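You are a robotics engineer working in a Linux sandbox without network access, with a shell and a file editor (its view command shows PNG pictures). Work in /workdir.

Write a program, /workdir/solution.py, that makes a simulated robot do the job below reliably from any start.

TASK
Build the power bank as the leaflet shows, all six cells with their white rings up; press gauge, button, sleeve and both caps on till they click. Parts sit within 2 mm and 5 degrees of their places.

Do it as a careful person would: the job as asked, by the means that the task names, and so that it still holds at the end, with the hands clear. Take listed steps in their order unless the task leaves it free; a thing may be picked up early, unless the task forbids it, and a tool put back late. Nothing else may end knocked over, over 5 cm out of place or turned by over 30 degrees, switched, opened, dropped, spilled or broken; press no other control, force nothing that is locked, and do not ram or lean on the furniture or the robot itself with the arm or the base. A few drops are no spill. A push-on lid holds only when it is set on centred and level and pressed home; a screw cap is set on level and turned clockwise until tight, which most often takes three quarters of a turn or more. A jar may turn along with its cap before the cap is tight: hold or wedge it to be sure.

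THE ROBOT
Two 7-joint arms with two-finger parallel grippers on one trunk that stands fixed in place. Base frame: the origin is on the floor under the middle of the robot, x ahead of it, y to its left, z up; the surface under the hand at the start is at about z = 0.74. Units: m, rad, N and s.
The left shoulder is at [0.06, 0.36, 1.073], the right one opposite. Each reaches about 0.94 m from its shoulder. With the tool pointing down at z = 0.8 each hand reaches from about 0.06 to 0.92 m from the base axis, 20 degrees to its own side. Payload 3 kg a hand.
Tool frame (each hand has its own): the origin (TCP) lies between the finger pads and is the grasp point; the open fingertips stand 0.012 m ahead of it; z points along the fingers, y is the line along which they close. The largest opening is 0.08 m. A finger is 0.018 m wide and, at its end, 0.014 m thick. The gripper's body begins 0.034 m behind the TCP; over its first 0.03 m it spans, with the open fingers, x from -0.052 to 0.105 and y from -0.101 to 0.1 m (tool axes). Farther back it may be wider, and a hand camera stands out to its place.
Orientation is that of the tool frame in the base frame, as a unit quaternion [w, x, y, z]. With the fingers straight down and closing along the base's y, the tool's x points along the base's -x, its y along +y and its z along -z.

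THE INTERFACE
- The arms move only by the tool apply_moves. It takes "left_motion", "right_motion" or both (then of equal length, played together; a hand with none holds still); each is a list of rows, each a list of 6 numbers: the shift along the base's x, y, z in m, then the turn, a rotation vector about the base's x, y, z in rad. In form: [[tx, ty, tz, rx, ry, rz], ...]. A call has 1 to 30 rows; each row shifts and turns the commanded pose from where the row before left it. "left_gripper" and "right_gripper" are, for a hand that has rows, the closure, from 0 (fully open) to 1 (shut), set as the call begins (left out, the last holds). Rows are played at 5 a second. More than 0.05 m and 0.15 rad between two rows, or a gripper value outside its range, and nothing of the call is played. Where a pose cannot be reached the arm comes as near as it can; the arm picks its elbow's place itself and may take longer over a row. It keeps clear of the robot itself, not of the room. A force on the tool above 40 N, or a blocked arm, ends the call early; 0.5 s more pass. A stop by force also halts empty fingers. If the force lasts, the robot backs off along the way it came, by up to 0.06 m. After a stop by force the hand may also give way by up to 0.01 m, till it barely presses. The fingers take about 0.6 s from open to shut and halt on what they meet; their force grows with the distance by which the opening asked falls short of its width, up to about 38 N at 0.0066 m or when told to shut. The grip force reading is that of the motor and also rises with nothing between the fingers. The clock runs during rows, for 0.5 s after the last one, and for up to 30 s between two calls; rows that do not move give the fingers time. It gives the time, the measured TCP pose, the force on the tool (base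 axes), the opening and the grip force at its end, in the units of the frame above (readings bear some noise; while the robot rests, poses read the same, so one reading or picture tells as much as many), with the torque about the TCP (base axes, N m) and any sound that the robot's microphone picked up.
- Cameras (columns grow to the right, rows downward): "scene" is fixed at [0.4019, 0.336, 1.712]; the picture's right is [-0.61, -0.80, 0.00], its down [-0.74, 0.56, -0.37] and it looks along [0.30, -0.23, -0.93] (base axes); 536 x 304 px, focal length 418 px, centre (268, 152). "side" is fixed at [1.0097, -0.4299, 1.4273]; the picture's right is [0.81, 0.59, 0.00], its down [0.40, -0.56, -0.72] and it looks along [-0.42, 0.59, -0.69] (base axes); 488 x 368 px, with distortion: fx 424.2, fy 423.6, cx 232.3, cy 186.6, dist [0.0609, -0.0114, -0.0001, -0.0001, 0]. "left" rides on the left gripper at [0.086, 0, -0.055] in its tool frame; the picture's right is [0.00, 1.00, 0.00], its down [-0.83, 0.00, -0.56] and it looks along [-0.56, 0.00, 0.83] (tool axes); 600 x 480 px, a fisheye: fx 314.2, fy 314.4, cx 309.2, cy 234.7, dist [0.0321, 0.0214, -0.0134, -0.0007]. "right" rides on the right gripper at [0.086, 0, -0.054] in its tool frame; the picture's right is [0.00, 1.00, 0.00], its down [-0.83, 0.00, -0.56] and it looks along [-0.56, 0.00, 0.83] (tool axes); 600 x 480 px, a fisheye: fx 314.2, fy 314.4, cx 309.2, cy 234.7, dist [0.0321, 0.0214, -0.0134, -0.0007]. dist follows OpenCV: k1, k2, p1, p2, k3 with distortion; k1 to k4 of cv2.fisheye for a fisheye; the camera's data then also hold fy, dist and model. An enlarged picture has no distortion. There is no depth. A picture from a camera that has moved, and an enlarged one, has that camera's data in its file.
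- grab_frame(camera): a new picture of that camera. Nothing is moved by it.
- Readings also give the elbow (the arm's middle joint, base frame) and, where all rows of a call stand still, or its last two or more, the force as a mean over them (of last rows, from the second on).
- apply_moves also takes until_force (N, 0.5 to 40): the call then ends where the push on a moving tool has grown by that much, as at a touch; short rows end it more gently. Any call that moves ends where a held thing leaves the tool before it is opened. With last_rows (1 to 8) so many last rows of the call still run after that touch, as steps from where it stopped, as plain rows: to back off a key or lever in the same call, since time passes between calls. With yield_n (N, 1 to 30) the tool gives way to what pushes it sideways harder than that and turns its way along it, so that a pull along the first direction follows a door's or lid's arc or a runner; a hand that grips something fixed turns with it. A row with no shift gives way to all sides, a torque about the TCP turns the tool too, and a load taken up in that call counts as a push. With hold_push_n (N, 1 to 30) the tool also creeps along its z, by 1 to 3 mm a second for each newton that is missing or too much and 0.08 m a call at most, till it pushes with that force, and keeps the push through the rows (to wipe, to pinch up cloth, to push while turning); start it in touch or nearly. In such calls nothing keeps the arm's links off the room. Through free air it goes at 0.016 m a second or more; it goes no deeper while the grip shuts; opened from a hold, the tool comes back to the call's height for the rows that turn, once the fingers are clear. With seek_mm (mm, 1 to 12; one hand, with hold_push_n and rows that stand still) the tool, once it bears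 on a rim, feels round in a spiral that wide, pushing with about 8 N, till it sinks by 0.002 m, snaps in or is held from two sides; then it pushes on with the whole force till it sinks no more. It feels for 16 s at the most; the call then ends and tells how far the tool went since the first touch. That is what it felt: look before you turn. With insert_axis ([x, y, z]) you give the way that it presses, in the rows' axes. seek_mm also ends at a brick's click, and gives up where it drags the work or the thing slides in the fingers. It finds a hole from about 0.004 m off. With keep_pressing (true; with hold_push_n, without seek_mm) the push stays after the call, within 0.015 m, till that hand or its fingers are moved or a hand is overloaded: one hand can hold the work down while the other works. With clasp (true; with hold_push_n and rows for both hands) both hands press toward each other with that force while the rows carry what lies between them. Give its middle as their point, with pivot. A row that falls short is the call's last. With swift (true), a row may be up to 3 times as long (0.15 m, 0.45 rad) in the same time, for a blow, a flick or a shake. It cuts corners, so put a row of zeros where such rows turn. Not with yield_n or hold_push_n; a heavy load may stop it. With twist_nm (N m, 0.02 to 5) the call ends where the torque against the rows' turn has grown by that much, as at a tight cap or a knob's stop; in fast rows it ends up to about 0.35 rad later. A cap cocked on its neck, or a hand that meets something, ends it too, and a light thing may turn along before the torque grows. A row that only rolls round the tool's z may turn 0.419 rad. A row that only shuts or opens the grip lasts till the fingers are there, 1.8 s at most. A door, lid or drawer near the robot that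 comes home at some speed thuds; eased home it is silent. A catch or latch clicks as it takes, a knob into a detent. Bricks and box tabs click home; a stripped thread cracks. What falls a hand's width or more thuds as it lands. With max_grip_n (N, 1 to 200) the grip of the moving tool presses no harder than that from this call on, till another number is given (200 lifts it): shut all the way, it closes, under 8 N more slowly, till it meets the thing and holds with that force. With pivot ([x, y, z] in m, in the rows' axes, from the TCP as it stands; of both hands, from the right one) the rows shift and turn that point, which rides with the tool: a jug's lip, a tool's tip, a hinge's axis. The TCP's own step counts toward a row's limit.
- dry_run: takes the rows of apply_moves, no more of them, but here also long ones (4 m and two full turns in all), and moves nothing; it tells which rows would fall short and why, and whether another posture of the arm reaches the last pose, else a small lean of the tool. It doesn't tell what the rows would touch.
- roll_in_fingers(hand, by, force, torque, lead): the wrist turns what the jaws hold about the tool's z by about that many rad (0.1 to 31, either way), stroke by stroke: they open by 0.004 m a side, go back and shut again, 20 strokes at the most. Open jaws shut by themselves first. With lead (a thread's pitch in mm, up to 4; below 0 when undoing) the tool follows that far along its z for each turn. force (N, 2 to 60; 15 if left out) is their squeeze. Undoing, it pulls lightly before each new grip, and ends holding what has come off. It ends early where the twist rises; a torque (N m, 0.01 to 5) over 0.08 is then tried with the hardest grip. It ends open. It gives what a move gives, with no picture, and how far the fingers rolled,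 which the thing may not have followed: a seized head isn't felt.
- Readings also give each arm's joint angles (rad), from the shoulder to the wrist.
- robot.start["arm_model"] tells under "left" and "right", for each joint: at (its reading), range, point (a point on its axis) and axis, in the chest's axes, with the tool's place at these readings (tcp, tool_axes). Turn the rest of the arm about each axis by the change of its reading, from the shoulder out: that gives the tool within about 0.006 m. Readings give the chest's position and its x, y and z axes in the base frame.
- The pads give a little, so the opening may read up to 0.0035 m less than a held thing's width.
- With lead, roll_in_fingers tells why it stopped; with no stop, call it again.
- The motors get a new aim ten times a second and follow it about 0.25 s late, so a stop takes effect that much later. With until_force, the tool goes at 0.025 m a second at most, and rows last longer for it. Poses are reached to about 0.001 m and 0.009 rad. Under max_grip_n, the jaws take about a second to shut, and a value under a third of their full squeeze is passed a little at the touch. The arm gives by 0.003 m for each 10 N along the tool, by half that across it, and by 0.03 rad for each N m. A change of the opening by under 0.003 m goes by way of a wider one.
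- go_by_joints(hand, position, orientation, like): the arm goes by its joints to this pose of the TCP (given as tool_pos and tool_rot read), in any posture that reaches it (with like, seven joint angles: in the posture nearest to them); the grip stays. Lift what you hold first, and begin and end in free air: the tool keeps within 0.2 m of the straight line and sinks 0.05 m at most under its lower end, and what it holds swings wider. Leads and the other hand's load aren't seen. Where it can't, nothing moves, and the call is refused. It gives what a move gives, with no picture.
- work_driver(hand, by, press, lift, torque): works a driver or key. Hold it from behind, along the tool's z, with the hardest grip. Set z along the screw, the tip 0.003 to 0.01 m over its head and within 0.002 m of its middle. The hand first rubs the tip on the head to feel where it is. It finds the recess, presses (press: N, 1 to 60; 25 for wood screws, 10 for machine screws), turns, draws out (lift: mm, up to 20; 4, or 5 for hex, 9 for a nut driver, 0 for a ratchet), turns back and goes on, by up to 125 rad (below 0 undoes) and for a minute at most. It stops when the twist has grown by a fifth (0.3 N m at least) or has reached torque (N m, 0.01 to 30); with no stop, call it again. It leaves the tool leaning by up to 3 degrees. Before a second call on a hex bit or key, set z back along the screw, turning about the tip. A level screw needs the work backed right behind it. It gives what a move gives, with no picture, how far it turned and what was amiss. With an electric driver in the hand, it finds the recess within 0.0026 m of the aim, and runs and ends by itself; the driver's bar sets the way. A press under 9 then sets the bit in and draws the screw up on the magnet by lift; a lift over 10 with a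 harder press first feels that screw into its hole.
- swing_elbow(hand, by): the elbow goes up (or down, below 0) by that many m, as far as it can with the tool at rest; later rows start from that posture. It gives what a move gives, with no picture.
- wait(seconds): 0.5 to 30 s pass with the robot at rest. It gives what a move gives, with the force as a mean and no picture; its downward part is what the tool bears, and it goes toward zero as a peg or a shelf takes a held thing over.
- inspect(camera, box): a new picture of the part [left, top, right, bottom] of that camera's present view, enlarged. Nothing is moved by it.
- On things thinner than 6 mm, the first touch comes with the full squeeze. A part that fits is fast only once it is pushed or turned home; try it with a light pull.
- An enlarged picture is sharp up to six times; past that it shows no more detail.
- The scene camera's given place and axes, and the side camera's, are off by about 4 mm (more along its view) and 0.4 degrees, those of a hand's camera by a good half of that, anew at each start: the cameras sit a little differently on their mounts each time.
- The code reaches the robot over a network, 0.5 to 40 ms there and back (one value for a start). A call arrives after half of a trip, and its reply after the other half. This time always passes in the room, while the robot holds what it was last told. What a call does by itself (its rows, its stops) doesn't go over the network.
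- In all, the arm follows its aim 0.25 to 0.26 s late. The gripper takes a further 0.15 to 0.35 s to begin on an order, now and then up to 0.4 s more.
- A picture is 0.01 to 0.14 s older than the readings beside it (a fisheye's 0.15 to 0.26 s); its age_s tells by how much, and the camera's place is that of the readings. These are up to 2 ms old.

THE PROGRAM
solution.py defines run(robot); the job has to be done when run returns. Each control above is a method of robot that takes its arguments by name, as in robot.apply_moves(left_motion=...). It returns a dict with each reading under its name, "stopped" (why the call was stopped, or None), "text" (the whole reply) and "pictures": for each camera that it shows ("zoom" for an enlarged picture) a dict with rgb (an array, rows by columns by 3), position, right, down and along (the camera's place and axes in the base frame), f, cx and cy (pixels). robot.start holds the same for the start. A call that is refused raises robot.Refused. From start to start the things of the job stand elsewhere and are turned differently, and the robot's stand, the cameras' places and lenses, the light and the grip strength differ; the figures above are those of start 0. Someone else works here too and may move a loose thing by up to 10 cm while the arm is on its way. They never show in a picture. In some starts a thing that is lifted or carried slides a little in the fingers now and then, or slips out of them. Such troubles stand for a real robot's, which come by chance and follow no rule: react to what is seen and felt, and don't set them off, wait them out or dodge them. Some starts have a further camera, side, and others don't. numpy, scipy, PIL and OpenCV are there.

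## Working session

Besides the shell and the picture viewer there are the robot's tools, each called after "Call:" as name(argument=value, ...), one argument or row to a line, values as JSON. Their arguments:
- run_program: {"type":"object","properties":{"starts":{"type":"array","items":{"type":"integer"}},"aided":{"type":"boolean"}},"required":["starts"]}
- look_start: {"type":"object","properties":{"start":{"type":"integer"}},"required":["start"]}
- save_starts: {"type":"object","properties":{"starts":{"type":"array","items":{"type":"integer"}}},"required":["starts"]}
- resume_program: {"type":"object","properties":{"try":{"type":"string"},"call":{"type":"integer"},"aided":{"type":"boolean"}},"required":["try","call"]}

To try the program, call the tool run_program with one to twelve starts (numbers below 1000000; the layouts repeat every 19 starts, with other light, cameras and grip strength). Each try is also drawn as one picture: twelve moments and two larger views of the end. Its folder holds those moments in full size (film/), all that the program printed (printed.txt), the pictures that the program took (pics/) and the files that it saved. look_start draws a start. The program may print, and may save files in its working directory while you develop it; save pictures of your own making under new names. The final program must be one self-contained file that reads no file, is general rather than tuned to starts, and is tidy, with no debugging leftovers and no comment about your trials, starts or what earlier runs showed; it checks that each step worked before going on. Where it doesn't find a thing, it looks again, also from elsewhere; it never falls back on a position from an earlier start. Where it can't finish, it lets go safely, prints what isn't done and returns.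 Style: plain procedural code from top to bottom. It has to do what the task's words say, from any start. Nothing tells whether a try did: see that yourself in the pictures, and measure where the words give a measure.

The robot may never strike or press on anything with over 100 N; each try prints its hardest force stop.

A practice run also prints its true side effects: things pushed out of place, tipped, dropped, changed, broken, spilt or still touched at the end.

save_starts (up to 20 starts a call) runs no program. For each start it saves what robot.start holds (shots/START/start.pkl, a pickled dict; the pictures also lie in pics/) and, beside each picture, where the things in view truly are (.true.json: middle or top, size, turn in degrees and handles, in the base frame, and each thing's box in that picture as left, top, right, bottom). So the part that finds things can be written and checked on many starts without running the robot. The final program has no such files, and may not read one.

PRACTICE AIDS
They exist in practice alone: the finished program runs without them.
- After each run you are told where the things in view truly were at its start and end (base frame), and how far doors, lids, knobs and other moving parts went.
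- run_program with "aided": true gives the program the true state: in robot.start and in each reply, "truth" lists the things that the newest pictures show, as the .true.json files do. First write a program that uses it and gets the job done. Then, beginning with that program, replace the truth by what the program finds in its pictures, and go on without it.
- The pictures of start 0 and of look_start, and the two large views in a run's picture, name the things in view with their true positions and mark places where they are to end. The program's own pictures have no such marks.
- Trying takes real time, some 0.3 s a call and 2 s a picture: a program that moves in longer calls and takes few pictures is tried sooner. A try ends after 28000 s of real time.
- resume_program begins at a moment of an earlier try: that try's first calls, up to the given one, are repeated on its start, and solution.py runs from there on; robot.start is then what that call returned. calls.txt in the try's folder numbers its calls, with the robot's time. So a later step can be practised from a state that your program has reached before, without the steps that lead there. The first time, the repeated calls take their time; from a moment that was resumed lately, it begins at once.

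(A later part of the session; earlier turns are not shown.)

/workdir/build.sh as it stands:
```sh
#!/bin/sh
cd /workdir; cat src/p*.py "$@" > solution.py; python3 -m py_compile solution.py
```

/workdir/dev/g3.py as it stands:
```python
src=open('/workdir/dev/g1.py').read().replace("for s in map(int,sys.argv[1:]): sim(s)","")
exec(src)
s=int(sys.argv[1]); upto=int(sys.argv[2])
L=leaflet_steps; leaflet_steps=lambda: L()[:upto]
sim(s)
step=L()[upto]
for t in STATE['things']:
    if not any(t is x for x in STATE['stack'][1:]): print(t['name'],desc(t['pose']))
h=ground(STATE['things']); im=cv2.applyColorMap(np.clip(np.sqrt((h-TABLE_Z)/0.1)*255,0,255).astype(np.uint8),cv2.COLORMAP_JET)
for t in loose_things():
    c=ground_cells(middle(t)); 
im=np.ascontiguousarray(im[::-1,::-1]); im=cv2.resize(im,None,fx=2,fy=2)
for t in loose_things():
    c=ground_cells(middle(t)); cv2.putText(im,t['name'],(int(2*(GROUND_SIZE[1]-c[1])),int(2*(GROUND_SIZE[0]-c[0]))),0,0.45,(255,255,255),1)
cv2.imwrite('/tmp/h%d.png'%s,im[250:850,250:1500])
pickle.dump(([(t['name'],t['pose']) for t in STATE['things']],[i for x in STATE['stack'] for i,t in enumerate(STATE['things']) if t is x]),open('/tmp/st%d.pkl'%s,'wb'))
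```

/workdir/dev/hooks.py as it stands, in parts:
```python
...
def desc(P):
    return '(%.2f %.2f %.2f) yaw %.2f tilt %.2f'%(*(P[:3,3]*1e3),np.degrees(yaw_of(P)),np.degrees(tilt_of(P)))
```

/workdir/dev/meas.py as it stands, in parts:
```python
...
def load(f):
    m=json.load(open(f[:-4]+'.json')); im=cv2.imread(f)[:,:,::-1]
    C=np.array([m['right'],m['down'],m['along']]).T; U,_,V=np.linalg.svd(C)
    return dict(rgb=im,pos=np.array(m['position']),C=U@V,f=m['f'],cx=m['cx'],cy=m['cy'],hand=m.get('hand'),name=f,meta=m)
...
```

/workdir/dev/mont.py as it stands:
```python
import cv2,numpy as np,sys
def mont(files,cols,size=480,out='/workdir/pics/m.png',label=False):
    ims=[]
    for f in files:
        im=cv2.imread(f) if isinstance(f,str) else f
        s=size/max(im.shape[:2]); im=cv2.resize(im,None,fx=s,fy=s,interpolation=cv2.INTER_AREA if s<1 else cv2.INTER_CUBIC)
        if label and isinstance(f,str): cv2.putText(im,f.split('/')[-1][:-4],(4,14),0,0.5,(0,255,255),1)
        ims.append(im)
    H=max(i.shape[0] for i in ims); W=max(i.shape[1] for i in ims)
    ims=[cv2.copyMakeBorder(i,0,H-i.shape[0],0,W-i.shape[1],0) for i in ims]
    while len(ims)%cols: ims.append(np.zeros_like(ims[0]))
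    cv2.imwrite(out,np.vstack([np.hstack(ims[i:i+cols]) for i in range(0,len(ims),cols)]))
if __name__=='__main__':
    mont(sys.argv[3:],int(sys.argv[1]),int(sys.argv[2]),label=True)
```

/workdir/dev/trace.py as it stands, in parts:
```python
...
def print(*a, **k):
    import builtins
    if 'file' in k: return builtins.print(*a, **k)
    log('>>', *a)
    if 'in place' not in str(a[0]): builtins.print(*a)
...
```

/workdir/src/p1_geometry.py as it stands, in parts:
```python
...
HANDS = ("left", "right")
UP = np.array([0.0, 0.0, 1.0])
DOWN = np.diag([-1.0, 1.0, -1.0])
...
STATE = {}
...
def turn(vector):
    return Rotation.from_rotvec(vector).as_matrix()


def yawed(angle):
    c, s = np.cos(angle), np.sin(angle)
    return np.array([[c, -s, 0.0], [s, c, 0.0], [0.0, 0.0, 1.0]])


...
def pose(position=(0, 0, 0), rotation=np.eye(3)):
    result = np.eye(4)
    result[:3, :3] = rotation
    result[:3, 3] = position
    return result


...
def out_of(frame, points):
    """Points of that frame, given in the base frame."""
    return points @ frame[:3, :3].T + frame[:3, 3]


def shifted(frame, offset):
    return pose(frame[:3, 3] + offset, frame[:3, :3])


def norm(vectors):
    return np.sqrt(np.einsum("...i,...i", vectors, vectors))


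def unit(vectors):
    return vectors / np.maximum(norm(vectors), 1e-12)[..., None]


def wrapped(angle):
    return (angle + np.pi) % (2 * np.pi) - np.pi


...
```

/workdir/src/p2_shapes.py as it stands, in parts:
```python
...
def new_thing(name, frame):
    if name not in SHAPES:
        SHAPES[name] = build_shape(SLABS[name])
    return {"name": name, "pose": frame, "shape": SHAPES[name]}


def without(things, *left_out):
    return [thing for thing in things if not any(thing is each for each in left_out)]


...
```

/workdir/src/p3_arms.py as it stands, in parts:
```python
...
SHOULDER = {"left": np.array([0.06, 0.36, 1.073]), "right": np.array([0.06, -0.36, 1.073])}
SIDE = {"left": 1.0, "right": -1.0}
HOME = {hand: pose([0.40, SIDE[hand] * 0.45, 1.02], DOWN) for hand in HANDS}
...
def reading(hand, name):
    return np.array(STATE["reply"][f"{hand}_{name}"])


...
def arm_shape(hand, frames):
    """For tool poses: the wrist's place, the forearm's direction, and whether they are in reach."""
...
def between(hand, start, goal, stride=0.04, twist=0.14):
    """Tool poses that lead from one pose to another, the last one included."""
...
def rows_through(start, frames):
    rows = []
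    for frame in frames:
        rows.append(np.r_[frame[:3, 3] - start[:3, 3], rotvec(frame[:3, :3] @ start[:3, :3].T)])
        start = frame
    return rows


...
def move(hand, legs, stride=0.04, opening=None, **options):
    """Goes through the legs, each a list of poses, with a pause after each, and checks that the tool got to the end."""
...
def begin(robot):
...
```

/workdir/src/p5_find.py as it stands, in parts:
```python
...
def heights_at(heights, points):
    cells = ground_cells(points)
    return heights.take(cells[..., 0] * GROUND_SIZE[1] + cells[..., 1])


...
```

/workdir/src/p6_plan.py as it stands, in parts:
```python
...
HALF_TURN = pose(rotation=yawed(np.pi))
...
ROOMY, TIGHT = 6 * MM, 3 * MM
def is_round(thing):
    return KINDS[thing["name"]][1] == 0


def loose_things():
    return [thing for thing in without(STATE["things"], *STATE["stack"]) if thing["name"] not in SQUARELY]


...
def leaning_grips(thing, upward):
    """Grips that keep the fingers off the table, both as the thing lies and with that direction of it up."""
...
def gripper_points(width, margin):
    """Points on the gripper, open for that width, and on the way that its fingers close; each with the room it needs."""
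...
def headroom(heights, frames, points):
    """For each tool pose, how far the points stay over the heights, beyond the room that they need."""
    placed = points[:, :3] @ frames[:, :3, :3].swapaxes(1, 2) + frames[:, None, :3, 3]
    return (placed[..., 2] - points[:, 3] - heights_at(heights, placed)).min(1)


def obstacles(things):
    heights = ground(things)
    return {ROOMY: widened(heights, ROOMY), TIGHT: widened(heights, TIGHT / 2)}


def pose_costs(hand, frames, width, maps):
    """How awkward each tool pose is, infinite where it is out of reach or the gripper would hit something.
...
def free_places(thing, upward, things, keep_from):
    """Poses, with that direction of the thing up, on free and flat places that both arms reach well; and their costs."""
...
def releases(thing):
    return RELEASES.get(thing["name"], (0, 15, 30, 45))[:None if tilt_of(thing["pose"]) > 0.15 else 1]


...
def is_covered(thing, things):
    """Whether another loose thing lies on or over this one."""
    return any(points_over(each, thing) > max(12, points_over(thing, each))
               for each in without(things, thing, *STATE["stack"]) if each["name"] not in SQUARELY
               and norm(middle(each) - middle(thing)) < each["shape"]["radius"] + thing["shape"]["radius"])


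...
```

```bash
cd /workdir; cat > dev/g4.py <<'EOF'
exec(open('/workdir/dev/lib.py').read())
s=int(sys.argv[1]); name=sys.argv[2]
F,st=pickle.load(open('/tmp/st%d.pkl'%s,'rb'))
T=[new_thing(*f) for f in F]; STATE.update(things=T,stack=[T[i] for i in st],held=None,hand='left',mistakes=[],failures=[])
for thing in [t for t in loose_things() if t['name']==name]:
    if is_round(thing) and abs(thing["pose"][2, 2]) <= 0.95:
        thing["pose"] = thing["pose"] @ pose(rotation=yawed(np.arctan2(thing["pose"][2, 1], thing["pose"][2, 0])))
    print(name,desc(thing['pose']),'z axis',thing['pose'][:3,2],'covered',is_covered(thing,T))
    maps=obstacles(without(T,thing)); up=thing['pose'][2,:3]
    for tilt in releases(thing):
        upward=np.sin(np.radians(tilt))*unit(up*[1,1,0])+np.cos(np.radians(tilt))*UP
        G=leaning_grips(thing,upward); G+=[dict(g,tool=g['tool']@HALF_TURN) for g in G]
        goals,costs=free_places(thing,upward,T,[])
        print('tilt',tilt,'grips',len(G),'goals',len(goals),np.unique((goals[:,:2,3]*100).round(),axis=0).tolist()[::4])
        for g in G:
            fr=(thing['pose']@g['tool'])[None]; out=[]
            for h in HANDS:
                w,_,fine=arm_shape(h,fr)
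                out.append('%s reach %d d=%.3f puts %d'%(h[0],fine[0],norm(w[0]-SHOULDER[h]),np.isfinite(pose_costs(h,goals@g['tool'],g['width'],maps)[0]).sum()))
            hr=headroom(maps[TIGHT],fr,gripper_points(g['width'],TIGHT))[0]
            if hr>-0.012 or len(G)<20: print('  c',(g['centre']*1e3).round(),'w%.0f'%(g['width']*1e3),'z',fr[0,:3,2],'xz %.2f'%fr[0,2,0],'room %.1f'%(hr*1e3),out)
EOF
(python3 dev/g3.py 6 12 > /tmp/a.txt; python3 dev/g3.py 15 8 >> /tmp/a.txt; python3 dev/g3.py 11 10 >> /tmp/a.txt ) & python3 dev/g3.py 16 8 >/tmp/b.txt; python3 dev/g3.py 7 13 >> /tmp/b.txt; wait; python3 dev/g4.py 6 gauge | cut -c1-170 | head -50; python3 dev/g4.py 16 cell| cut -c1-170| head -40; python3 -c "
import cv2,numpy as np
cv2.imwrite('pics/m.png',cv2.resize(np.vstack([np.hstack([cv2.imread('/tmp/h%d.png'%s) for s in r]) for r in ((6,16),(15,11))]),None,fx=.6,fy=.6,interpolation=cv2.INTER_AREA))"
```

```text
gauge (853.08 -1.54 745.44) yaw 67.25 tilt 89.15 z axis [ 0.91 -0.4   0.01] covered False
tilt 0 grips 14 goals 68 [[60.0, 1.0], [64.0, 11.0]]
  c [0. 0. 5.] w26 z [-0.88  0.39 -0.27] xz -0.96 room -280.7 ['l reach 0 d=1.077 puts 29', 'r reach 0 d=0.995 puts 24']
  c [0. 0. 5.] w26 z [-0.84  0.38 -0.4 ] xz -0.92 room -274.7 ['l reach 0 d=1.055 puts 30', 'r reach 0 d=0.977 puts 22']
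  c [0. 0. 5.] w26 z [-0.78  0.36 -0.51] xz -0.86 room -267.7 ['l reach 0 d=1.029 puts 36', 'r reach 0 d=0.958 puts 21']
  c [0. 0. 5.] w26 z [-0.54  0.26 -0.8 ] xz -0.60 room -205.5 ['l reach 0 d=0.945 puts 0', 'r reach 0 d=0.895 puts 0']
  c [0. 0. 5.] w26 z [-0.44  0.21 -0.87] xz -0.49 room -190.6 ['l reach 0 d=0.916 puts 0', 'r reach 0 d=0.874 puts 0']
  c [0. 0. 5.] w26 z [-0.33  0.17 -0.93] xz -0.37 room -174.3 ['l reach 0 d=0.887 puts 0', 'r reach 0 d=0.853 puts 0']
  c [0. 0. 5.] w26 z [-0.22  0.12 -0.97] xz -0.24 room -153.9 ['l reach 0 d=0.856 puts 0', 'r reach 0 d=0.831 puts 0']
  c [0. 0. 5.] w26 z [-0.88  0.39 -0.27] xz 0.96 room -252.3 ['l reach 0 d=1.077 puts 24', 'r reach 0 d=0.995 puts 21']
  c [0. 0. 5.] w26 z [-0.84  0.38 -0.4 ] xz 0.92 room -231.2 ['l reach 0 d=1.055 puts 18', 'r reach 0 d=0.977 puts 15']
  c [0. 0. 5.] w26 z [-0.78  0.36 -0.51] xz 0.86 room -210.4 ['l reach 0 d=1.029 puts 0', 'r reach 0 d=0.958 puts 0']
  c [0. 0. 5.] w26 z [-0.54  0.26 -0.8 ] xz 0.60 room -119.9 ['l reach 0 d=0.945 puts 0', 'r reach 0 d=0.895 puts 0']
  c [0. 0. 5.] w26 z [-0.44  0.21 -0.87] xz 0.49 room -101.0 ['l reach 0 d=0.916 puts 0', 'r reach 0 d=0.874 puts 0']
  c [0. 0. 5.] w26 z [-0.33  0.17 -0.93] xz 0.37 room -93.5 ['l reach 0 d=0.887 puts 0', 'r reach 0 d=0.853 puts 0']
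  c [0. 0. 5.] w26 z [-0.22  0.12 -0.97] xz 0.24 room -75.6 ['l reach 0 d=0.856 puts 0', 'r reach 0 d=0.831 puts 0']
tilt 15 grips 26 goals 68 [[60.0, 1.0], [61.0, 11.0]]
tilt 30 grips 40 goals 68 [[60.0, 1.0], [60.0, 12.0], [63.0, 14.0]]
tilt 90 grips 60 goals 70 [[59.0, 4.0], [60.0, 4.0], [61.0, 1.0], [62.0, 15.0], [64.0, 11.0], [70.0, 4.0]]
  c [0. 0. 5.] w26 z [ 0.48 -0.19 -0.86] xz 0.51 room -2.2 ['l reach 0 d=0.716 puts 43', 'r reach 0 d=0.737 puts 28']
  c [0. 0. 5.] w26 z [ 0.48 -0.19 -0.86] xz 0.51 room -3.8 ['l reach 0 d=0.717 puts 33', 'r reach 0 d=0.737 puts 19']
  c [0. 0. 5.] w26 z [ 0.57 -0.24 -0.78] xz 0.62 room -3.7 ['l reach 0 d=0.709 puts 33', 'r reach 0 d=0.731 puts 17']
  c [0. 0. 5.] w26 z [ 0.66 -0.28 -0.7 ] xz 0.72 room -1.0 ['l reach 0 d=0.706 puts 25', 'r reach 0 d=0.726 puts 12']
  c [0. 0. 5.] w26 z [ 0.74 -0.31 -0.6 ] xz 0.80 room -11.0 ['l reach 1 d=0.705 puts 6', 'r reach 0 d=0.723 puts 3']
  c [0. 0. 5.] w26 z [ 0.26 -0.09 -0.96] xz -0.27 room -10.6 ['l reach 0 d=0.747 puts 32', 'r reach 0 d=0.757 puts 37']
  c [0. 0. 5.] w26 z [ 0.37 -0.14 -0.92] xz -0.40 room -4.5 ['l reach 0 d=0.731 puts 30', 'r reach 0 d=0.747 puts 28']
  c [0. 0. 5.] w26 z [ 0.37 -0.14 -0.92] xz -0.40 room -7.4 ['l reach 0 d=0.731 puts 19', 'r reach 0 d=0.747 puts 14']
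  c [0. 0. 5.] w26 z [ 0.48 -0.19 -0.86] xz -0.51 room -7.7 ['l reach 0 d=0.716 puts 8', 'r reach 0 d=0.737 puts 5']
  c [0. 0. 5.] w26 z [ 0.48 -0.19 -0.86] xz -0.51 room -11.3 ['l reach 0 d=0.717 puts 5', 'r reach 0 d=0.737 puts 3']
tilt 118 grips 52 goals 68 [[59.0, 5.0], [60.0, 11.0], [61.0, 12.0], [63.0, 15.0], [70.0, 4.0]]
  c [0. 0. 5.] w26 z [ 0.48 -0.19 -0.86] xz 0.51 room -2.2 ['l reach 0 d=0.716 puts 48', 'r reach 0 d=0.737 puts 48']
  c [0. 0. 5.] w26 z [ 0.48 -0.19 -0.86] xz 0.51 room -3.8 ['l reach 0 d=0.717 puts 42', 'r reach 0 d=0.737 puts 41']
  c [0. 0. 5.] w26 z [ 0.57 -0.24 -0.78] xz 0.62 room -3.7 ['l reach 0 d=0.709 puts 42', 'r reach 0 d=0.731 puts 40']
  c [0. 0. 5.] w26 z [ 0.66 -0.28 -0.7 ] xz 0.72 room -1.0 ['l reach 0 d=0.706 puts 42', 'r reach 0 d=0.726 puts 35']
  c [0. 0. 5.] w26 z [ 0.74 -0.31 -0.6 ] xz 0.80 room -11.0 ['l reach 1 d=0.705 puts 40', 'r reach 0 d=0.723 puts 28']
  c [0. 0. 5.] w26 z [ 0.26 -0.09 -0.96] xz -0.27 room -10.6 ['l reach 0 d=0.747 puts 41', 'r reach 0 d=0.757 puts 37']
  c [0. 0. 5.] w26 z [ 0.37 -0.14 -0.92] xz -0.40 room -4.5 ['l reach 0 d=0.731 puts 47', 'r reach 0 d=0.747 puts 45']
  c [0. 0. 5.] w26 z [ 0.37 -0.14 -0.92] xz -0.40 room -7.4 ['l reach 0 d=0.731 puts 39', 'r reach 0 d=0.747 puts 37']
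  c [0. 0. 5.] w26 z [ 0.48 -0.19 -0.86] xz -0.51 room -7.7 ['l reach 0 d=0.716 puts 50', 'r reach 0 d=0.737 puts 47']
  c [0. 0. 5.] w26 z [ 0.48 -0.19 -0.86] xz -0.51 room -11.3 ['l reach 0 d=0.717 puts 42', 'r reach 0 d=0.737 puts 40']
cell (841.65 366.53 749.08) yaw -160.82 tilt 90.00 z axis [ 0.94  0.33 -0.  ] covered False
tilt 0 grips 96 goals 68 [[59.0, -12.0], [62.0, -10.0]]
tilt 90 grips 224 goals 66 [[56.0, 14.0], [57.0, 11.0], [59.0, 6.0], [60.0, -12.0], [60.0, 10.0], [62.0, -10.0], [62.0, 14.0], [63.0, -12.0], [65.0, -14.0], [66.0, -10.0]
  c [ 0.  0. 10.] w18 z [ 0.12  0.04 -0.99] xz 0.13 room -6.6 ['l reach 1 d=0.689 puts 4', 'r reach 0 d=0.972 puts 3']
  c [ 0.  0. 10.] w18 z [ 0.12  0.04 -0.99] xz 0.13 room -2.3 ['l reach 1 d=0.688 puts 4', 'r reach 0 d=0.971 puts 3']
  c [ 0.  0. 10.] w18 z [ 0.24  0.09 -0.97] xz 0.26 room 0.4 ['l reach 1 d=0.667 puts 6', 'r reach 0 d=0.949 puts 3']
  c [ 0.  0. 10.] w18 z [ 0.24  0.09 -0.97] xz 0.26 room -2.5 ['l reach 1 d=0.668 puts 4', 'r reach 0 d=0.950 puts 2']
  c [ 0.  0. 10.] w18 z [ 0.36  0.13 -0.92] xz 0.38 room 0.3 ['l reach 1 d=0.656 puts 7', 'r reach 0 d=0.936 puts 8']
  c [ 0.  0. 10.] w18 z [ 0.36  0.13 -0.92] xz 0.38 room -2.7 ['l reach 1 d=0.654 puts 7', 'r reach 0 d=0.933 puts 7']
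  c [ 0.  0. 10.] w18 z [ 0.47  0.16 -0.87] xz 0.50 room -3.0 ['l reach 0 d=0.642 puts 8', 'r reach 0 d=0.916 puts 10']
  c [ 0.  0. 10.] w18 z [ 0.47  0.16 -0.87] xz 0.50 room 0.3 ['l reach 0 d=0.644 puts 8', 'r reach 0 d=0.918 puts 11']
  c [ 0.  0. 10.] w18 z [ 0.57  0.2  -0.79] xz 0.61 room -2.5 ['l reach 1 d=0.631 puts 10', 'r reach 0 d=0.906 puts 12']
  c [ 0.  0. 10.] w18 z [ 0.57  0.2  -0.79] xz 0.61 room 0.4 ['l reach 1 d=0.628 puts 11', 'r reach 0 d=0.904 puts 14']
  c [ 0.  0. 10.] w18 z [ 0.67  0.23 -0.71] xz 0.71 room 0.3 ['l reach 0 d=0.641 puts 12', 'r reach 0 d=0.904 puts 13']
  c [ 0.  0. 10.] w18 z [ 0.67  0.23 -0.71] xz 0.71 room 3.2 ['l reach 0 d=0.640 puts 14', 'r reach 0 d=0.900 puts 15']
  c [ 0.  0. 10.] w18 z [ 0.75  0.26 -0.61] xz 0.79 room -9.2 ['l reach 1 d=0.664 puts 3', 'r reach 0 d=0.901 puts 7']
  c [ 0.  0. 10.] w18 z [ 0.75  0.26 -0.61] xz 0.79 room -6.0 ['l reach 1 d=0.660 puts 3', 'r reach 0 d=0.896 puts 8']
  c [ 0.  0. 32.] w18 z [ 0.47  0.16 -0.87] xz 0.50 room -11.4 ['l reach 1 d=0.658 puts 6', 'r reach 0 d=0.934 puts 8']
  c [ 0.  0. 32.] w18 z [ 0.57  0.2  -0.79] xz 0.61 room -9.8 ['l reach 1 d=0.648 puts 6', 'r reach 0 d=0.923 puts 9']
  c [ 0.  0. 32.] w18 z [ 0.67  0.23 -0.71] xz 0.71 room -11.7 ['l reach 1 d=0.644 puts 11', 'r reach 0 d=0.916 puts 11']
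  c [ 0.  0. 32.] w18 z [ 0.75  0.26 -0.61] xz 0.79 room -8.9 ['l reach 0 d=0.671 puts 3', 'r reach 0 d=0.911 puts 5']
  c [ 0.  0. 32.] w18 z [ 0.75  0.26 -0.61] xz 0.79 room -11.1 ['l reach 0 d=0.673 puts 2', 'r reach 0 d=0.915 puts 4']
  c [ 0.  0. 10.] w18 z [ 0.12  0.04 -0.99] xz -0.13 room -6.6 ['l reach 1 d=0.689 puts 5', 'r reach 0 d=0.972 puts 12']
  c [ 0.  0. 10.] w18 z [ 0.12  0.04 -0.99] xz -0.13 room -2.3 ['l reach 1 d=0.688 puts 5', 'r reach 0 d=0.971 puts 12']
  c [ 0.  0. 10.] w18 z [ 0.24  0.09 -0.97] xz -0.26 room 0.4 ['l reach 1 d=0.667 puts 4', 'r reach 0 d=0.949 puts 10']
  c [ 0.  0. 10.] w18 z [ 0.24  0.09 -0.97] xz -0.26 room -2.5 ['l reach 1 d=0.668 puts 3', 'r reach 0 d=0.950 puts 8']
  c [ 0.  0. 10.] w18 z [ 0.36  0.13 -0.92] xz -0.38 room 0.3 ['l reach 1 d=0.656 puts 3', 'r reach 0 d=0.936 puts 9']
  c [ 0.  0. 10.] w18 z [ 0.36  0.13 -0.92] xz -0.38 room -2.7 ['l reach 1 d=0.654 puts 3', 'r reach 0 d=0.933 puts 7']
  c [ 0.  0. 10.] w18 z [ 0.47  0.16 -0.87] xz -0.50 room -8.9 ['l reach 0 d=0.642 puts 3', 'r reach 0 d=0.916 puts 4']
  c [ 0.  0. 10.] w18 z [ 0.47  0.16 -0.87] xz -0.50 room -5.6 ['l reach 0 d=0.644 puts 3', 'r reach 0 d=0.918 puts 4']
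  c [ 0.  0. 32.] w18 z [ 0.47  0.16 -0.87] xz -0.50 room -11.4 ['l reach 1 d=0.658 puts 2', 'r reach 0 d=0.934 puts 3']
```

View /workdir/pics/m.png

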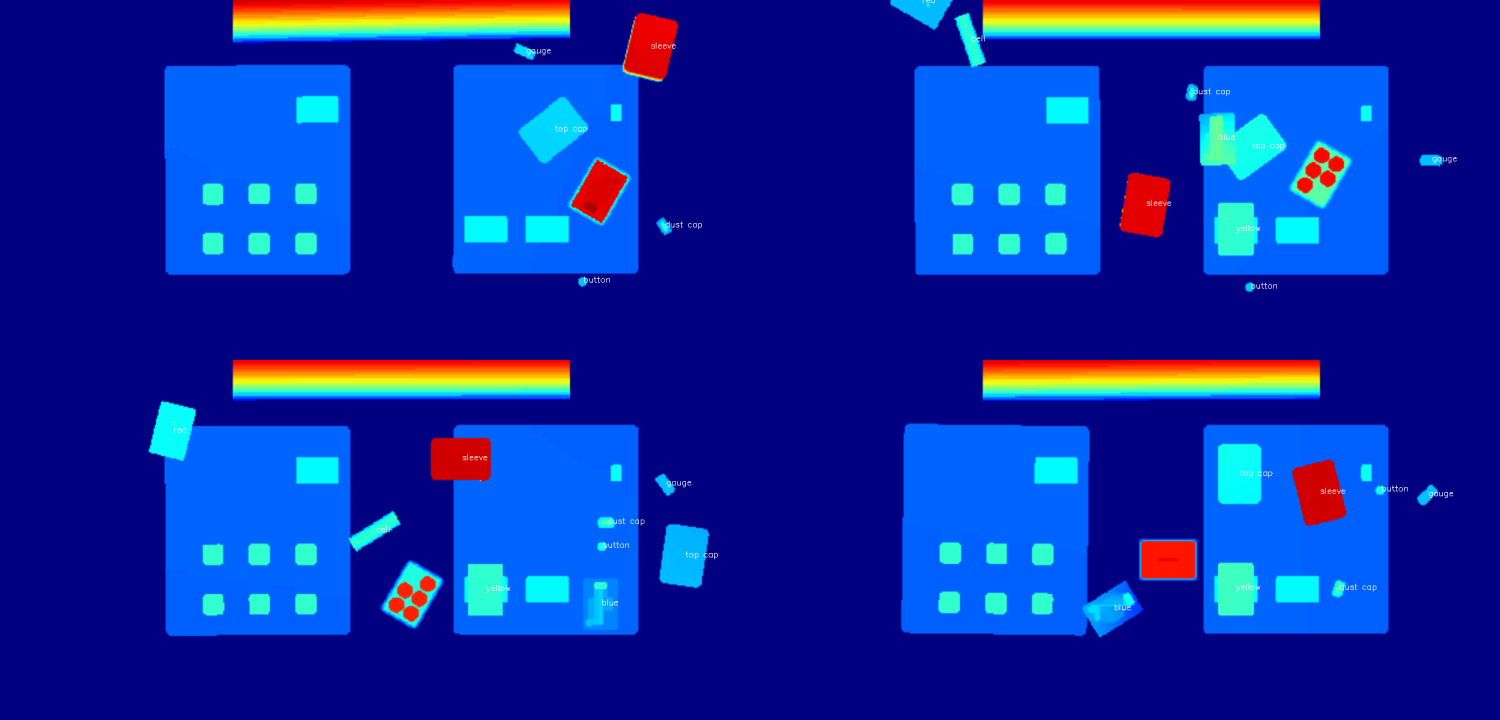

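```bash
cd /workdir; cat >> dev/g4.py <<'EOF'
            if hr>-0.005 and hr<0 and len(sys.argv)>3:
                P=gripper_points(g['width'],TIGHT); pl=out_of(fr[0],P[:,:3]); d=pl[:,2]-P[:,3]-heights_at(maps[TIGHT],pl); i=d.argmin(); print('      worst',P[i]*1e3,pl[i]*1e3)
EOF
python3 dev/g4.py 6 gauge 1 | cut -c1-170 | sed -n '/tilt 90/,/tilt 118/p'; python3 dev/g4.py 7 button 1 | cut -c1-170 | head; python3 - <<'EOF'
exec(open('/workdir/dev/lib.py').read())
d=pickle.load(open(glob.glob('runs/020_start5/state*.pkl')[0],'rb'))
EOF
python3 - <<'EOF'
import pickle,glob
f=glob.glob('/workdir/shots/*/start.pkl')[0]; d=pickle.load(open(f,'rb'))
for h in ('left','right'): print(h,[ (j['range']) for j in d['arm_model'][h]['joints']] if 'joints' in d['arm_model'][h] else d['arm_model'][h])
EOF
```

```text
tilt 90 grips 60 goals 70 [[59.0, 4.0], [60.0, 4.0], [61.0, 1.0], [62.0, 15.0], [64.0, 11.0], [70.0, 4.0]]
  c [0. 0. 5.] w26 z [ 0.48 -0.19 -0.86] xz 0.51 room -2.2 ['l reach 0 d=0.716 puts 43', 'r reach 0 d=0.737 puts 28']
      worst [  9.   -30.    12.     0.35] [880.54  18.92 755.5 ]
  c [0. 0. 5.] w26 z [ 0.48 -0.19 -0.86] xz 0.51 room -3.8 ['l reach 0 d=0.717 puts 33', 'r reach 0 d=0.737 puts 19']
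      worst [-9.   30.   12.    0.35] [842.1  -29.41 741.51]
  c [0. 0. 5.] w26 z [ 0.57 -0.24 -0.78] xz 0.62 room -3.7 ['l reach 0 d=0.709 puts 33', 'r reach 0 d=0.731 puts 17']
      worst [  9.   -30.    12.     0.35] [881.47  18.54 754.03]
  c [0. 0. 5.] w26 z [ 0.66 -0.28 -0.7 ] xz 0.72 room -1.0 ['l reach 0 d=0.706 puts 25', 'r reach 0 d=0.726 puts 12']
      worst [-54.  18. -44.   5.] [783.67   9.37 749.04]
  c [0. 0. 5.] w26 z [ 0.74 -0.31 -0.6 ] xz 0.80 room -11.0 ['l reach 1 d=0.705 puts 6', 'r reach 0 d=0.723 puts 3']
  c [0. 0. 5.] w26 z [ 0.26 -0.09 -0.96] xz -0.27 room -10.6 ['l reach 0 d=0.747 puts 32', 'r reach 0 d=0.757 puts 37']
  c [0. 0. 5.] w26 z [ 0.37 -0.14 -0.92] xz -0.40 room -4.5 ['l reach 0 d=0.731 puts 30', 'r reach 0 d=0.747 puts 28']
      worst [-9.   30.   12.    0.35] [881.86  18.39 753.19]
  c [0. 0. 5.] w26 z [ 0.37 -0.14 -0.92] xz -0.40 room -7.4 ['l reach 0 d=0.731 puts 19', 'r reach 0 d=0.747 puts 14']
  c [0. 0. 5.] w26 z [ 0.48 -0.19 -0.86] xz -0.51 room -7.7 ['l reach 0 d=0.716 puts 8', 'r reach 0 d=0.737 puts 5']
  c [0. 0. 5.] w26 z [ 0.48 -0.19 -0.86] xz -0.51 room -11.3 ['l reach 0 d=0.717 puts 5', 'r reach 0 d=0.737 puts 3']
tilt 118 grips 52 goals 68 [[59.0, 5.0], [60.0, 11.0], [61.0, 12.0], [63.0, 15.0], [70.0, 4.0]]
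button (924.07 -185.68 739.80) yaw 4.92 tilt 0.00 z axis [ 0. -0.  1.] covered False
tilt 0 grips 52 goals 60 [[60.0, 1.0], [62.0, -10.0]]
  c [0. 0. 5.] w10 z [-0.  0. -1.] xz -0.00 room 2.0 ['l reach 0 d=0.941 puts 22', 'r reach 0 d=0.801 puts 22']
  c [0. 0. 5.] w10 z [-0.  0. -1.] xz -0.00 room 6.5 ['l reach 0 d=0.940 puts 24', 'r reach 0 d=0.801 puts 23']
  c [0. 0. 5.] w10 z [-0.13 -0.01 -0.99] xz 0.13 room 2.3 ['l reach 0 d=0.963 puts 21', 'r reach 0 d=0.829 puts 22']
  c [0. 0. 5.] w10 z [-0.13 -0.01 -0.99] xz 0.13 room 5.5 ['l reach 0 d=0.961 puts 27', 'r reach 0 d=0.827 puts 26']
  c [0. 0. 5.] w10 z [-0.26 -0.02 -0.97] xz 0.26 room 5.6 ['l reach 0 d=0.982 puts 25', 'r reach 0 d=0.852 puts 26']
  c [0. 0. 5.] w10 z [-0.26 -0.02 -0.97] xz 0.26 room 2.0 ['l reach 0 d=0.982 puts 22', 'r reach 0 d=0.852 puts 21']
  c [0. 0. 5.] w10 z [-0.38 -0.03 -0.92] xz 0.38 room 2.4 ['l reach 0 d=1.006 puts 20', 'r reach 0 d=0.882 puts 17']
  c [0. 0. 5.] w10 z [-0.5  -0.04 -0.87] xz 0.50 room 2.1 ['l reach 0 d=1.032 puts 25', 'r reach 0 d=0.913 puts 19']
left {'at': [-0.10088, -0.43773, 0.0096, 2.55953, 0.00471, 1.0198, -0.09477], 'range': [[-2.86234, 2.86234], [-1.72788, 1.72788], [-2.86234, 2.86234], [0.10472, 3.03687], [-2.86234, 2.86234], [-0.57596, 3.12414], [-3.64774, 2.07694]], 'point': [[0.06, 0.36, 0.0], [0.06, 0.36, 0.0], [-0.0733, 0.3465, 0.2862], [0.0012, 0.3532, 0.3212], [0.3699, 0.3879, 0.1904], [0.3699, 0.3879, 0.1904], [0.4575, 0.3962, 0.0834]], 'axis': [[0.0, 0.0, -1.0], [-0.1007, 0.9949, 0.0], [0.4217, 0.0427, -0.9057], [-0.0921, 0.9957, 0.004], [-0.8481, -0.0806, 0.5236], [-0.0946, 0.9955, 0.0], [0.0001, 0.0, 1.0]], 'slides': [False, False, False, False, False, False, False], 'tcp': [0.4575, 0.3962, -0.0166], 'tool_axes': [[-1.0, 0.0, 0.0001], [0.0, 1.0, 0.0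], [-0.0001, 0.0, -1.0]]}
right {'at': [0.45012, 0.3461, 0.08447, 1.86296, -0.0356, 0.93393, 0.55065], 'range': [[-2.86234, 2.86234], [-1.72788, 1.72788], [-2.86234, 2.86234], [0.10472, 3.03687], [-2.86234, 2.86234], [-0.57596, 3.12414], [-3.64774, 2.07694]], 'point': [[0.06, -0.36, 0.0], [0.06, -0.36, 0.0], [0.1565, -0.3134, 0.2973], [0.2231, -0.2735, 0.2694], [0.5295, -0.0887, 0.1073], [0.5295, -0.0887, 0.1073], [0.6045, -0.0427, 0.0003]], 'axis': [[0.0, 0.0, 1.0], [-0.4351, 0.9004, 0.0], [0.3054, 0.1476, 0.9407], [-0.505, 0.8627, 0.0286], [0.6851, 0.4207, -0.5947], [-0.5233, 0.8521, 0.0], [0.0, 0.0, -1.0]], 'slides': [False, False, False, False, False, False, False], 'tcp': [0.6045, -0.0427, -0.0997], 'tool_axes': [[-1.0, -0.0001, 0.0], [-0.0001, 1.0, 0.0], [0.0, 0.0, -1.0]]}
```

```bash
cd /workdir; cat > dev/x3.py <<'EOF'
def run(robot):
    begin(robot); out=[]; rng=np.random.default_rng(int(robot.start['left_tool_pos'][1]*1e4)); t0=time.time()
    for h in HANDS: move(h, [[HOME[h]]], opening=0.08); print(h, reading(h,'joint angles'))
    while time.time()-t0<240:
        h=HANDS[rng.integers(2)]; far=rng.random()<.6
        p=np.array([rng.uniform(.55,.95),rng.uniform(-.25,.6),rng.uniform(.75,.83)]); o=unit((p-SHOULDER[h])*[1,1,0])
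        lean=rng.uniform(0,1.38); a=rng.normal()*.5 if far else rng.uniform(-3.14,3.14); d=yawed(a)@o
        R=turn(np.cross(d,UP)*lean)@yawed(np.arctan2(d[1],d[0])+np.pi*rng.integers(2))@DOWN; F=pose(p,R)
        w,fo,fine=arm_shape(h,F); D=norm(w-SHOULDER[h])
        if D>.725 or (far and D<.69): continue
        frames=[STATE['aim'][h]]
        for g in (shifted(F,.07*UP),F): frames+=between(h,frames[-1],g,.2,.7)
        t=time.time(); r=robot.dry_run(**{h+'_motion':[x.tolist() for x in rows_through(frames[0],frames[1:])]})
        out.append((h,F,r['text'],time.time()-t,len(frames)-1))
    print(list(r.keys())); pickle.dump(out,open('dry.pkl','wb'))
EOF
./build.sh dev/hooks.py dev/x3.py
```

```text
(no output)
```

Call:
run_program(
  starts=[3,8,9],
  aided=true,
)

```text
start 3: the program ran to its end; ended at 23 s after 704 calls; force stops 0; side effects: none; picture: runs/023_start3/film.png
truly, at the start (base frame, m): case foot middle [0.797, 0.149, 0.745], turned -100.0 degrees; green contact board middle [0.785, 0.255, 0.755], turned -90.0 degrees; grey cell spacer middle [0.762, 0.465, 0.749], turned -174.0 degrees; red cell spacer middle [0.585, 0.481, 0.751], turned -146.0 degrees; round cell middle [0.684, 0.154, 0.772], turned -135.0 degrees; round cell middle [0.557, 0.239, 0.772], turned 45.0 degrees; round cell middle [0.883, 0.452, 0.772], turned -125.0 degrees; round cell middle [0.606, 0.198, 0.772], turned -43.0 degrees; round cell middle [0.553, 0.34, 0.772], turned -92.0 degrees; round cell middle [0.707, 0.495, 0.772], turned -25.0 degrees; yellow contact board middle [0.635, 0.045, 0.755], turned -90.0 degrees; blue power board middle [0.788, -0.124, 0.76], turned 125.0 degrees; charge gauge middle [0.724, -0.155, 0.748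], turned 47.0 degrees; orange button middle [0.55, -0.044, 0.745], turned 123.0 degrees; case sleeve middle [0.612, 0.128, 0.78], turned 176.0 degrees; top cap middle [0.62, -0.111, 0.749], turned 125.0 degrees
truly, at the end (base frame, m): case foot middle [0.797, 0.149, 0.745], turned -100.0 degrees; green contact board middle [0.785, 0.255, 0.755], turned -90.0 degrees; grey cell spacer middle [0.762, 0.465, 0.749], turned -174.0 degrees; red cell spacer middle [0.585, 0.481, 0.751], turned -146.0 degrees; round cell middle [0.684, 0.154, 0.772], turned -135.0 degrees; round cell middle [0.557, 0.239, 0.772], turned 45.0 degrees; round cell middle [0.883, 0.452, 0.772], turned -125.0 degrees; round cell middle [0.606, 0.198, 0.772], turned -43.0 degrees; round cell middle [0.553, 0.34, 0.772], turned -92.0 degrees; round cell middle [0.707, 0.495, 0.772], turned -25.0 degrees; yellow contact board middle [0.635, 0.045, 0.755], turned -90.0 degrees; blue power board middle [0.788, -0.124, 0.76], turned 125.0 degrees; charge gauge middle [0.724, -0.155, 0.748], turned 47.0 degrees; orange button middle [0.55, -0.044, 0.745], turned 123.0 degrees; case sleeve middle [0.612, 0.128, 0.78], turned 176.0 degrees; top cap middle [0.62, -0.111, 0.749], turned 125.0 degrees
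left [-0.17 -0.56 -0.09  2.75 -0.06  0.94 -0.21]
right [ 0.02 -0.58 -0.28  2.75 -0.19  0.96 -0.11]
['stopped', 'text', 'every row is in reach', 'truth', 'pictures']

start 8: the program ran to its end; ended at 24 s after 728 calls; force stops 0; side effects: none; picture: runs/023_start8/film.png
truly, at the start (base frame, m): case foot middle [0.806, 0.15, 0.745], turned 109.0 degrees; green contact board middle [0.785, 0.255, 0.755], turned -90.0 degrees; grey cell spacer middle [0.737, 0.323, 0.751], turned -85.0 degrees; red cell spacer middle [0.79, 0.519, 0.748], turned 9.0 degrees; round cell middle [0.669, 0.435, 0.777], turned 19.0 degrees; round cell middle [0.721, 0.228, 0.777], turned 61.0 degrees; round cell middle [0.787, 0.399, 0.777], turned -69.0 degrees; round cell middle [0.696, 0.189, 0.772], turned -97.0 degrees; round cell middle [0.627, 0.51, 0.772], turned 19.0 degrees; round cell middle [0.574, 0.14, 0.772], turned -155.0 degrees; yellow contact board middle [0.622, 0.04, 0.755], turned -88.0 degrees; blue power board middle [0.64, 0.143, 0.746], turned -167.0 degrees; charge gauge middle [0.594, -0.213, 0.745], turned -62.0 degrees; orange button middle [0.584, 0.181, 0.745], turned 123.0 degrees; case sleeve middle [0.751, -0.214, 0.78], turned 75.0 degrees; top cap middle [0.701, -0.086, 0.749], turned -35.0 degrees
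truly, at the end (base frame, m): case foot middle [0.806, 0.15, 0.745], turned 109.0 degrees; green contact board middle [0.785, 0.255, 0.755], turned -90.0 degrees; grey cell spacer middle [0.737, 0.323, 0.751], turned -85.0 degrees; red cell spacer middle [0.79, 0.519, 0.748], turned 9.0 degrees; round cell middle [0.669, 0.435, 0.777], turned 19.0 degrees; round cell middle [0.721, 0.228, 0.777], turned 61.0 degrees; round cell middle [0.787, 0.399, 0.777], turned -69.0 degrees; round cell middle [0.696, 0.189, 0.772], turned -97.0 degrees; round cell middle [0.627, 0.51, 0.772], turned 19.0 degrees; round cell middle [0.574, 0.14, 0.772], turned -155.0 degrees; yellow contact board middle [0.622, 0.04, 0.755], turned -88.0 degrees; blue power board middle [0.64, 0.143, 0.746], turned -167.0 degrees; charge gauge middle [0.594, -0.213, 0.745], turned -62.0 degrees; orange button middle [0.584, 0.181, 0.745], turned 123.0 degrees; case sleeve middle [0.751, -0.214, 0.78], turned 75.0 degrees; top cap middle [0.701, -0.086, 0.749], turned -35.0 degrees
left [-0.1  -0.56 -0.15  2.75 -0.1   0.95 -0.18]
right [ 0.14 -0.6  -0.41  2.75 -0.27  0.97 -0.04]
['stopped', 'text', 'every row is in reach', 'truth', 'pictures']

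start 9: the program ran to its end; ended at 30 s after 674 calls; force stops 0; side effects: none; picture: runs/023_start9/film.png
truly, at the start (base frame, m): case foot middle [0.78, 0.176, 0.745], turned -103.0 degrees; green contact board middle [0.79, 0.27, 0.755], turned -92.0 degrees; grey cell spacer middle [0.773, 0.327, 0.751], turned 86.0 degrees; red cell spacer middle [0.853, 0.431, 0.753], turned -152.0 degrees; round cell middle [0.673, 0.182, 0.772], turned 94.0 degrees; round cell middle [0.552, 0.349, 0.772], turned -22.0 degrees; round cell middle [0.779, 0.424, 0.777], turned 79.0 degrees; round cell middle [0.675, 0.134, 0.772], turned -129.0 degrees; round cell middle [0.713, 0.5, 0.772], turned 6.0 degrees; round cell middle [0.601, 0.186, 0.772], turned 75.0 degrees; yellow contact board middle [0.635, 0.045, 0.755], turned -90.0 degrees; blue power board middle [0.577, -0.163, 0.749], turned 50.0 degrees; charge gauge middle [0.884, -0.116, 0.745], turned 49.0 degrees; orange button middle [0.699, 0.001, 0.75], turned -45.0 degrees; case sleeve middle [0.734, -0.089, 0.785], turned -134.0 degrees; top cap middle [0.754, 0.069, 0.749], turned -2.0 degrees
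truly, at the end (base frame, m): case foot middle [0.78, 0.176, 0.745], turned -103.0 degrees; green contact board middle [0.79, 0.27, 0.755], turned -92.0 degrees; grey cell spacer middle [0.773, 0.327, 0.751], turned 86.0 degrees; red cell spacer middle [0.853, 0.431, 0.753], turned -152.0 degrees; round cell middle [0.673, 0.182, 0.772], turned 94.0 degrees; round cell middle [0.552, 0.349, 0.772], turned -22.0 degrees; round cell middle [0.779, 0.424, 0.777], turned 79.0 degrees; round cell middle [0.675, 0.134, 0.772], turned -129.0 degrees; round cell middle [0.713, 0.5, 0.772], turned 6.0 degrees; round cell middle [0.601, 0.186, 0.772], turned 75.0 degrees; yellow contact board middle [0.635, 0.045, 0.755], turned -90.0 degrees; blue power board middle [0.577, -0.163, 0.749], turned 50.0 degrees; charge gauge middle [0.884, -0.116, 0.745], turned 49.0 degrees; orange button middle [0.699, 0.001, 0.75], turned -45.0 degrees; case sleeve middle [0.734, -0.089, 0.785], turned -134.0 degrees; top cap middle [0.754, 0.069, 0.749], turned -2.0 degrees
left [-0.13 -0.56 -0.12  2.75 -0.08  0.94 -0.19]
right [ 0.08 -0.59 -0.34  2.74 -0.23  0.97 -0.08]
['stopped', 'text', 'left hand would fall short', 'truth', 'pictures']
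```

```bash
cd /workdir; cat > dev/g5.py <<'EOF'
exec(open('/workdir/dev/lib.py').read())
D=[x for f in glob.glob('runs/023*/dry.pkl') for x in pickle.load(open(f,'rb'))]
import collections,re
for x in [x for x in D if 'short' in x[2]][:5]: print(x[4],x[2][:500])
R=[]
for h,F,txt,dt,n in D:
    w,fo,fine=arm_shape(h,F); along,ahead=F[:3,2],-F[:3,0]; bend=fo@along; across=unit(fo-along*bend)
    roll=wrapped(-SIDE[h]*np.arctan2(np.cross(across,ahead)@along,across@ahead)+0.785)
    R.append((norm(w-SHOULDER[h]),bend,roll,across[2],np.degrees(np.arccos(-along[2])),fine,'every row' in txt, h=='left', bool(re.search(r'row %d\b|-%d\b|, %d\b'%(n,n,n),txt))))
R=np.array(R,float); pickle.dump(R,open('/tmp/R.pkl','wb'))
print(len(R),'fine&ok',(R[:,5]*R[:,6]).sum(),'fine&bad',(R[:,5]*(1-R[:,6])).sum(),'notfine&ok',((1-R[:,5])*R[:,6]).sum())
im=np.full((900,1500,3),255,np.uint8)
for r in R:
    c=(0,160,0) if r[6] else (0,0,255)
    if abs(r[2])<2.4 and r[1]<.95 and r[1]>-.7: cv2.circle(im,(int((r[0]-.6)/.13*700),int(r[4]*5)),3,c,-1)
    if r[0]<.71: cv2.circle(im,(int(1120+r[2]*115),int(np.arccos(r[1])*280)+20),3,c,-1)
for d in (.68,.70,.71,.714,.72): x=int((d-.6)/.13*700); cv2.line(im,(x,0),(x,420),(0,0,0)); cv2.putText(im,'%.3f'%d,(x-20,435+int(d*1e4)%3*14),0,.4,(0,0,0))
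for v in (-2.62,2.62): cv2.line(im,(int(1120+v*115),0),(int(1120+v*115),900),(0,0,0))
for b in (.97,-.8): y=int(np.arccos(b)*280)+20; cv2.line(im,(750,y),(1500,y),(0,0,0))
cv2.imwrite('pics/m.png',im)
EOF
python3 dev/g5.py
```

```text
8 left hand would fall short: row 8 (row 8: joint 2, 7 at its end (1 is at the shoulder); short by 0.059 m and 0.0 rad; another posture of the arm reaches the last pose)
4 left hand would fall short: row 4 (row 4: joint 2, 5 at its end (1 is at the shoulder); short by 0.035 m and 0.017 rad; another posture of the arm reaches the last pose)
4 right hand would fall short: row 4 (row 4: the arm is stretched; short by 0.024 m and 0.0 rad; no clear posture reaches the last pose from here; it does with the tool turned by [0.227, -0.367, -0.297] rad about the base axes)
9 right hand would fall short: row 9 (row 9: joint 2, 7 at its end (1 is at the shoulder); short by 0.065 m and 0.0 rad; another posture of the arm reaches the last pose)
9 left hand would fall short: row 8, 9 (row 8: joint 2, 7 at its end (1 is at the shoulder); short by 0.027 m and 0.157 rad; no clear posture reaches the last pose from here)
2100 fine&ok 1329.0 fine&bad 82.0 notfine&ok 637.0
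```

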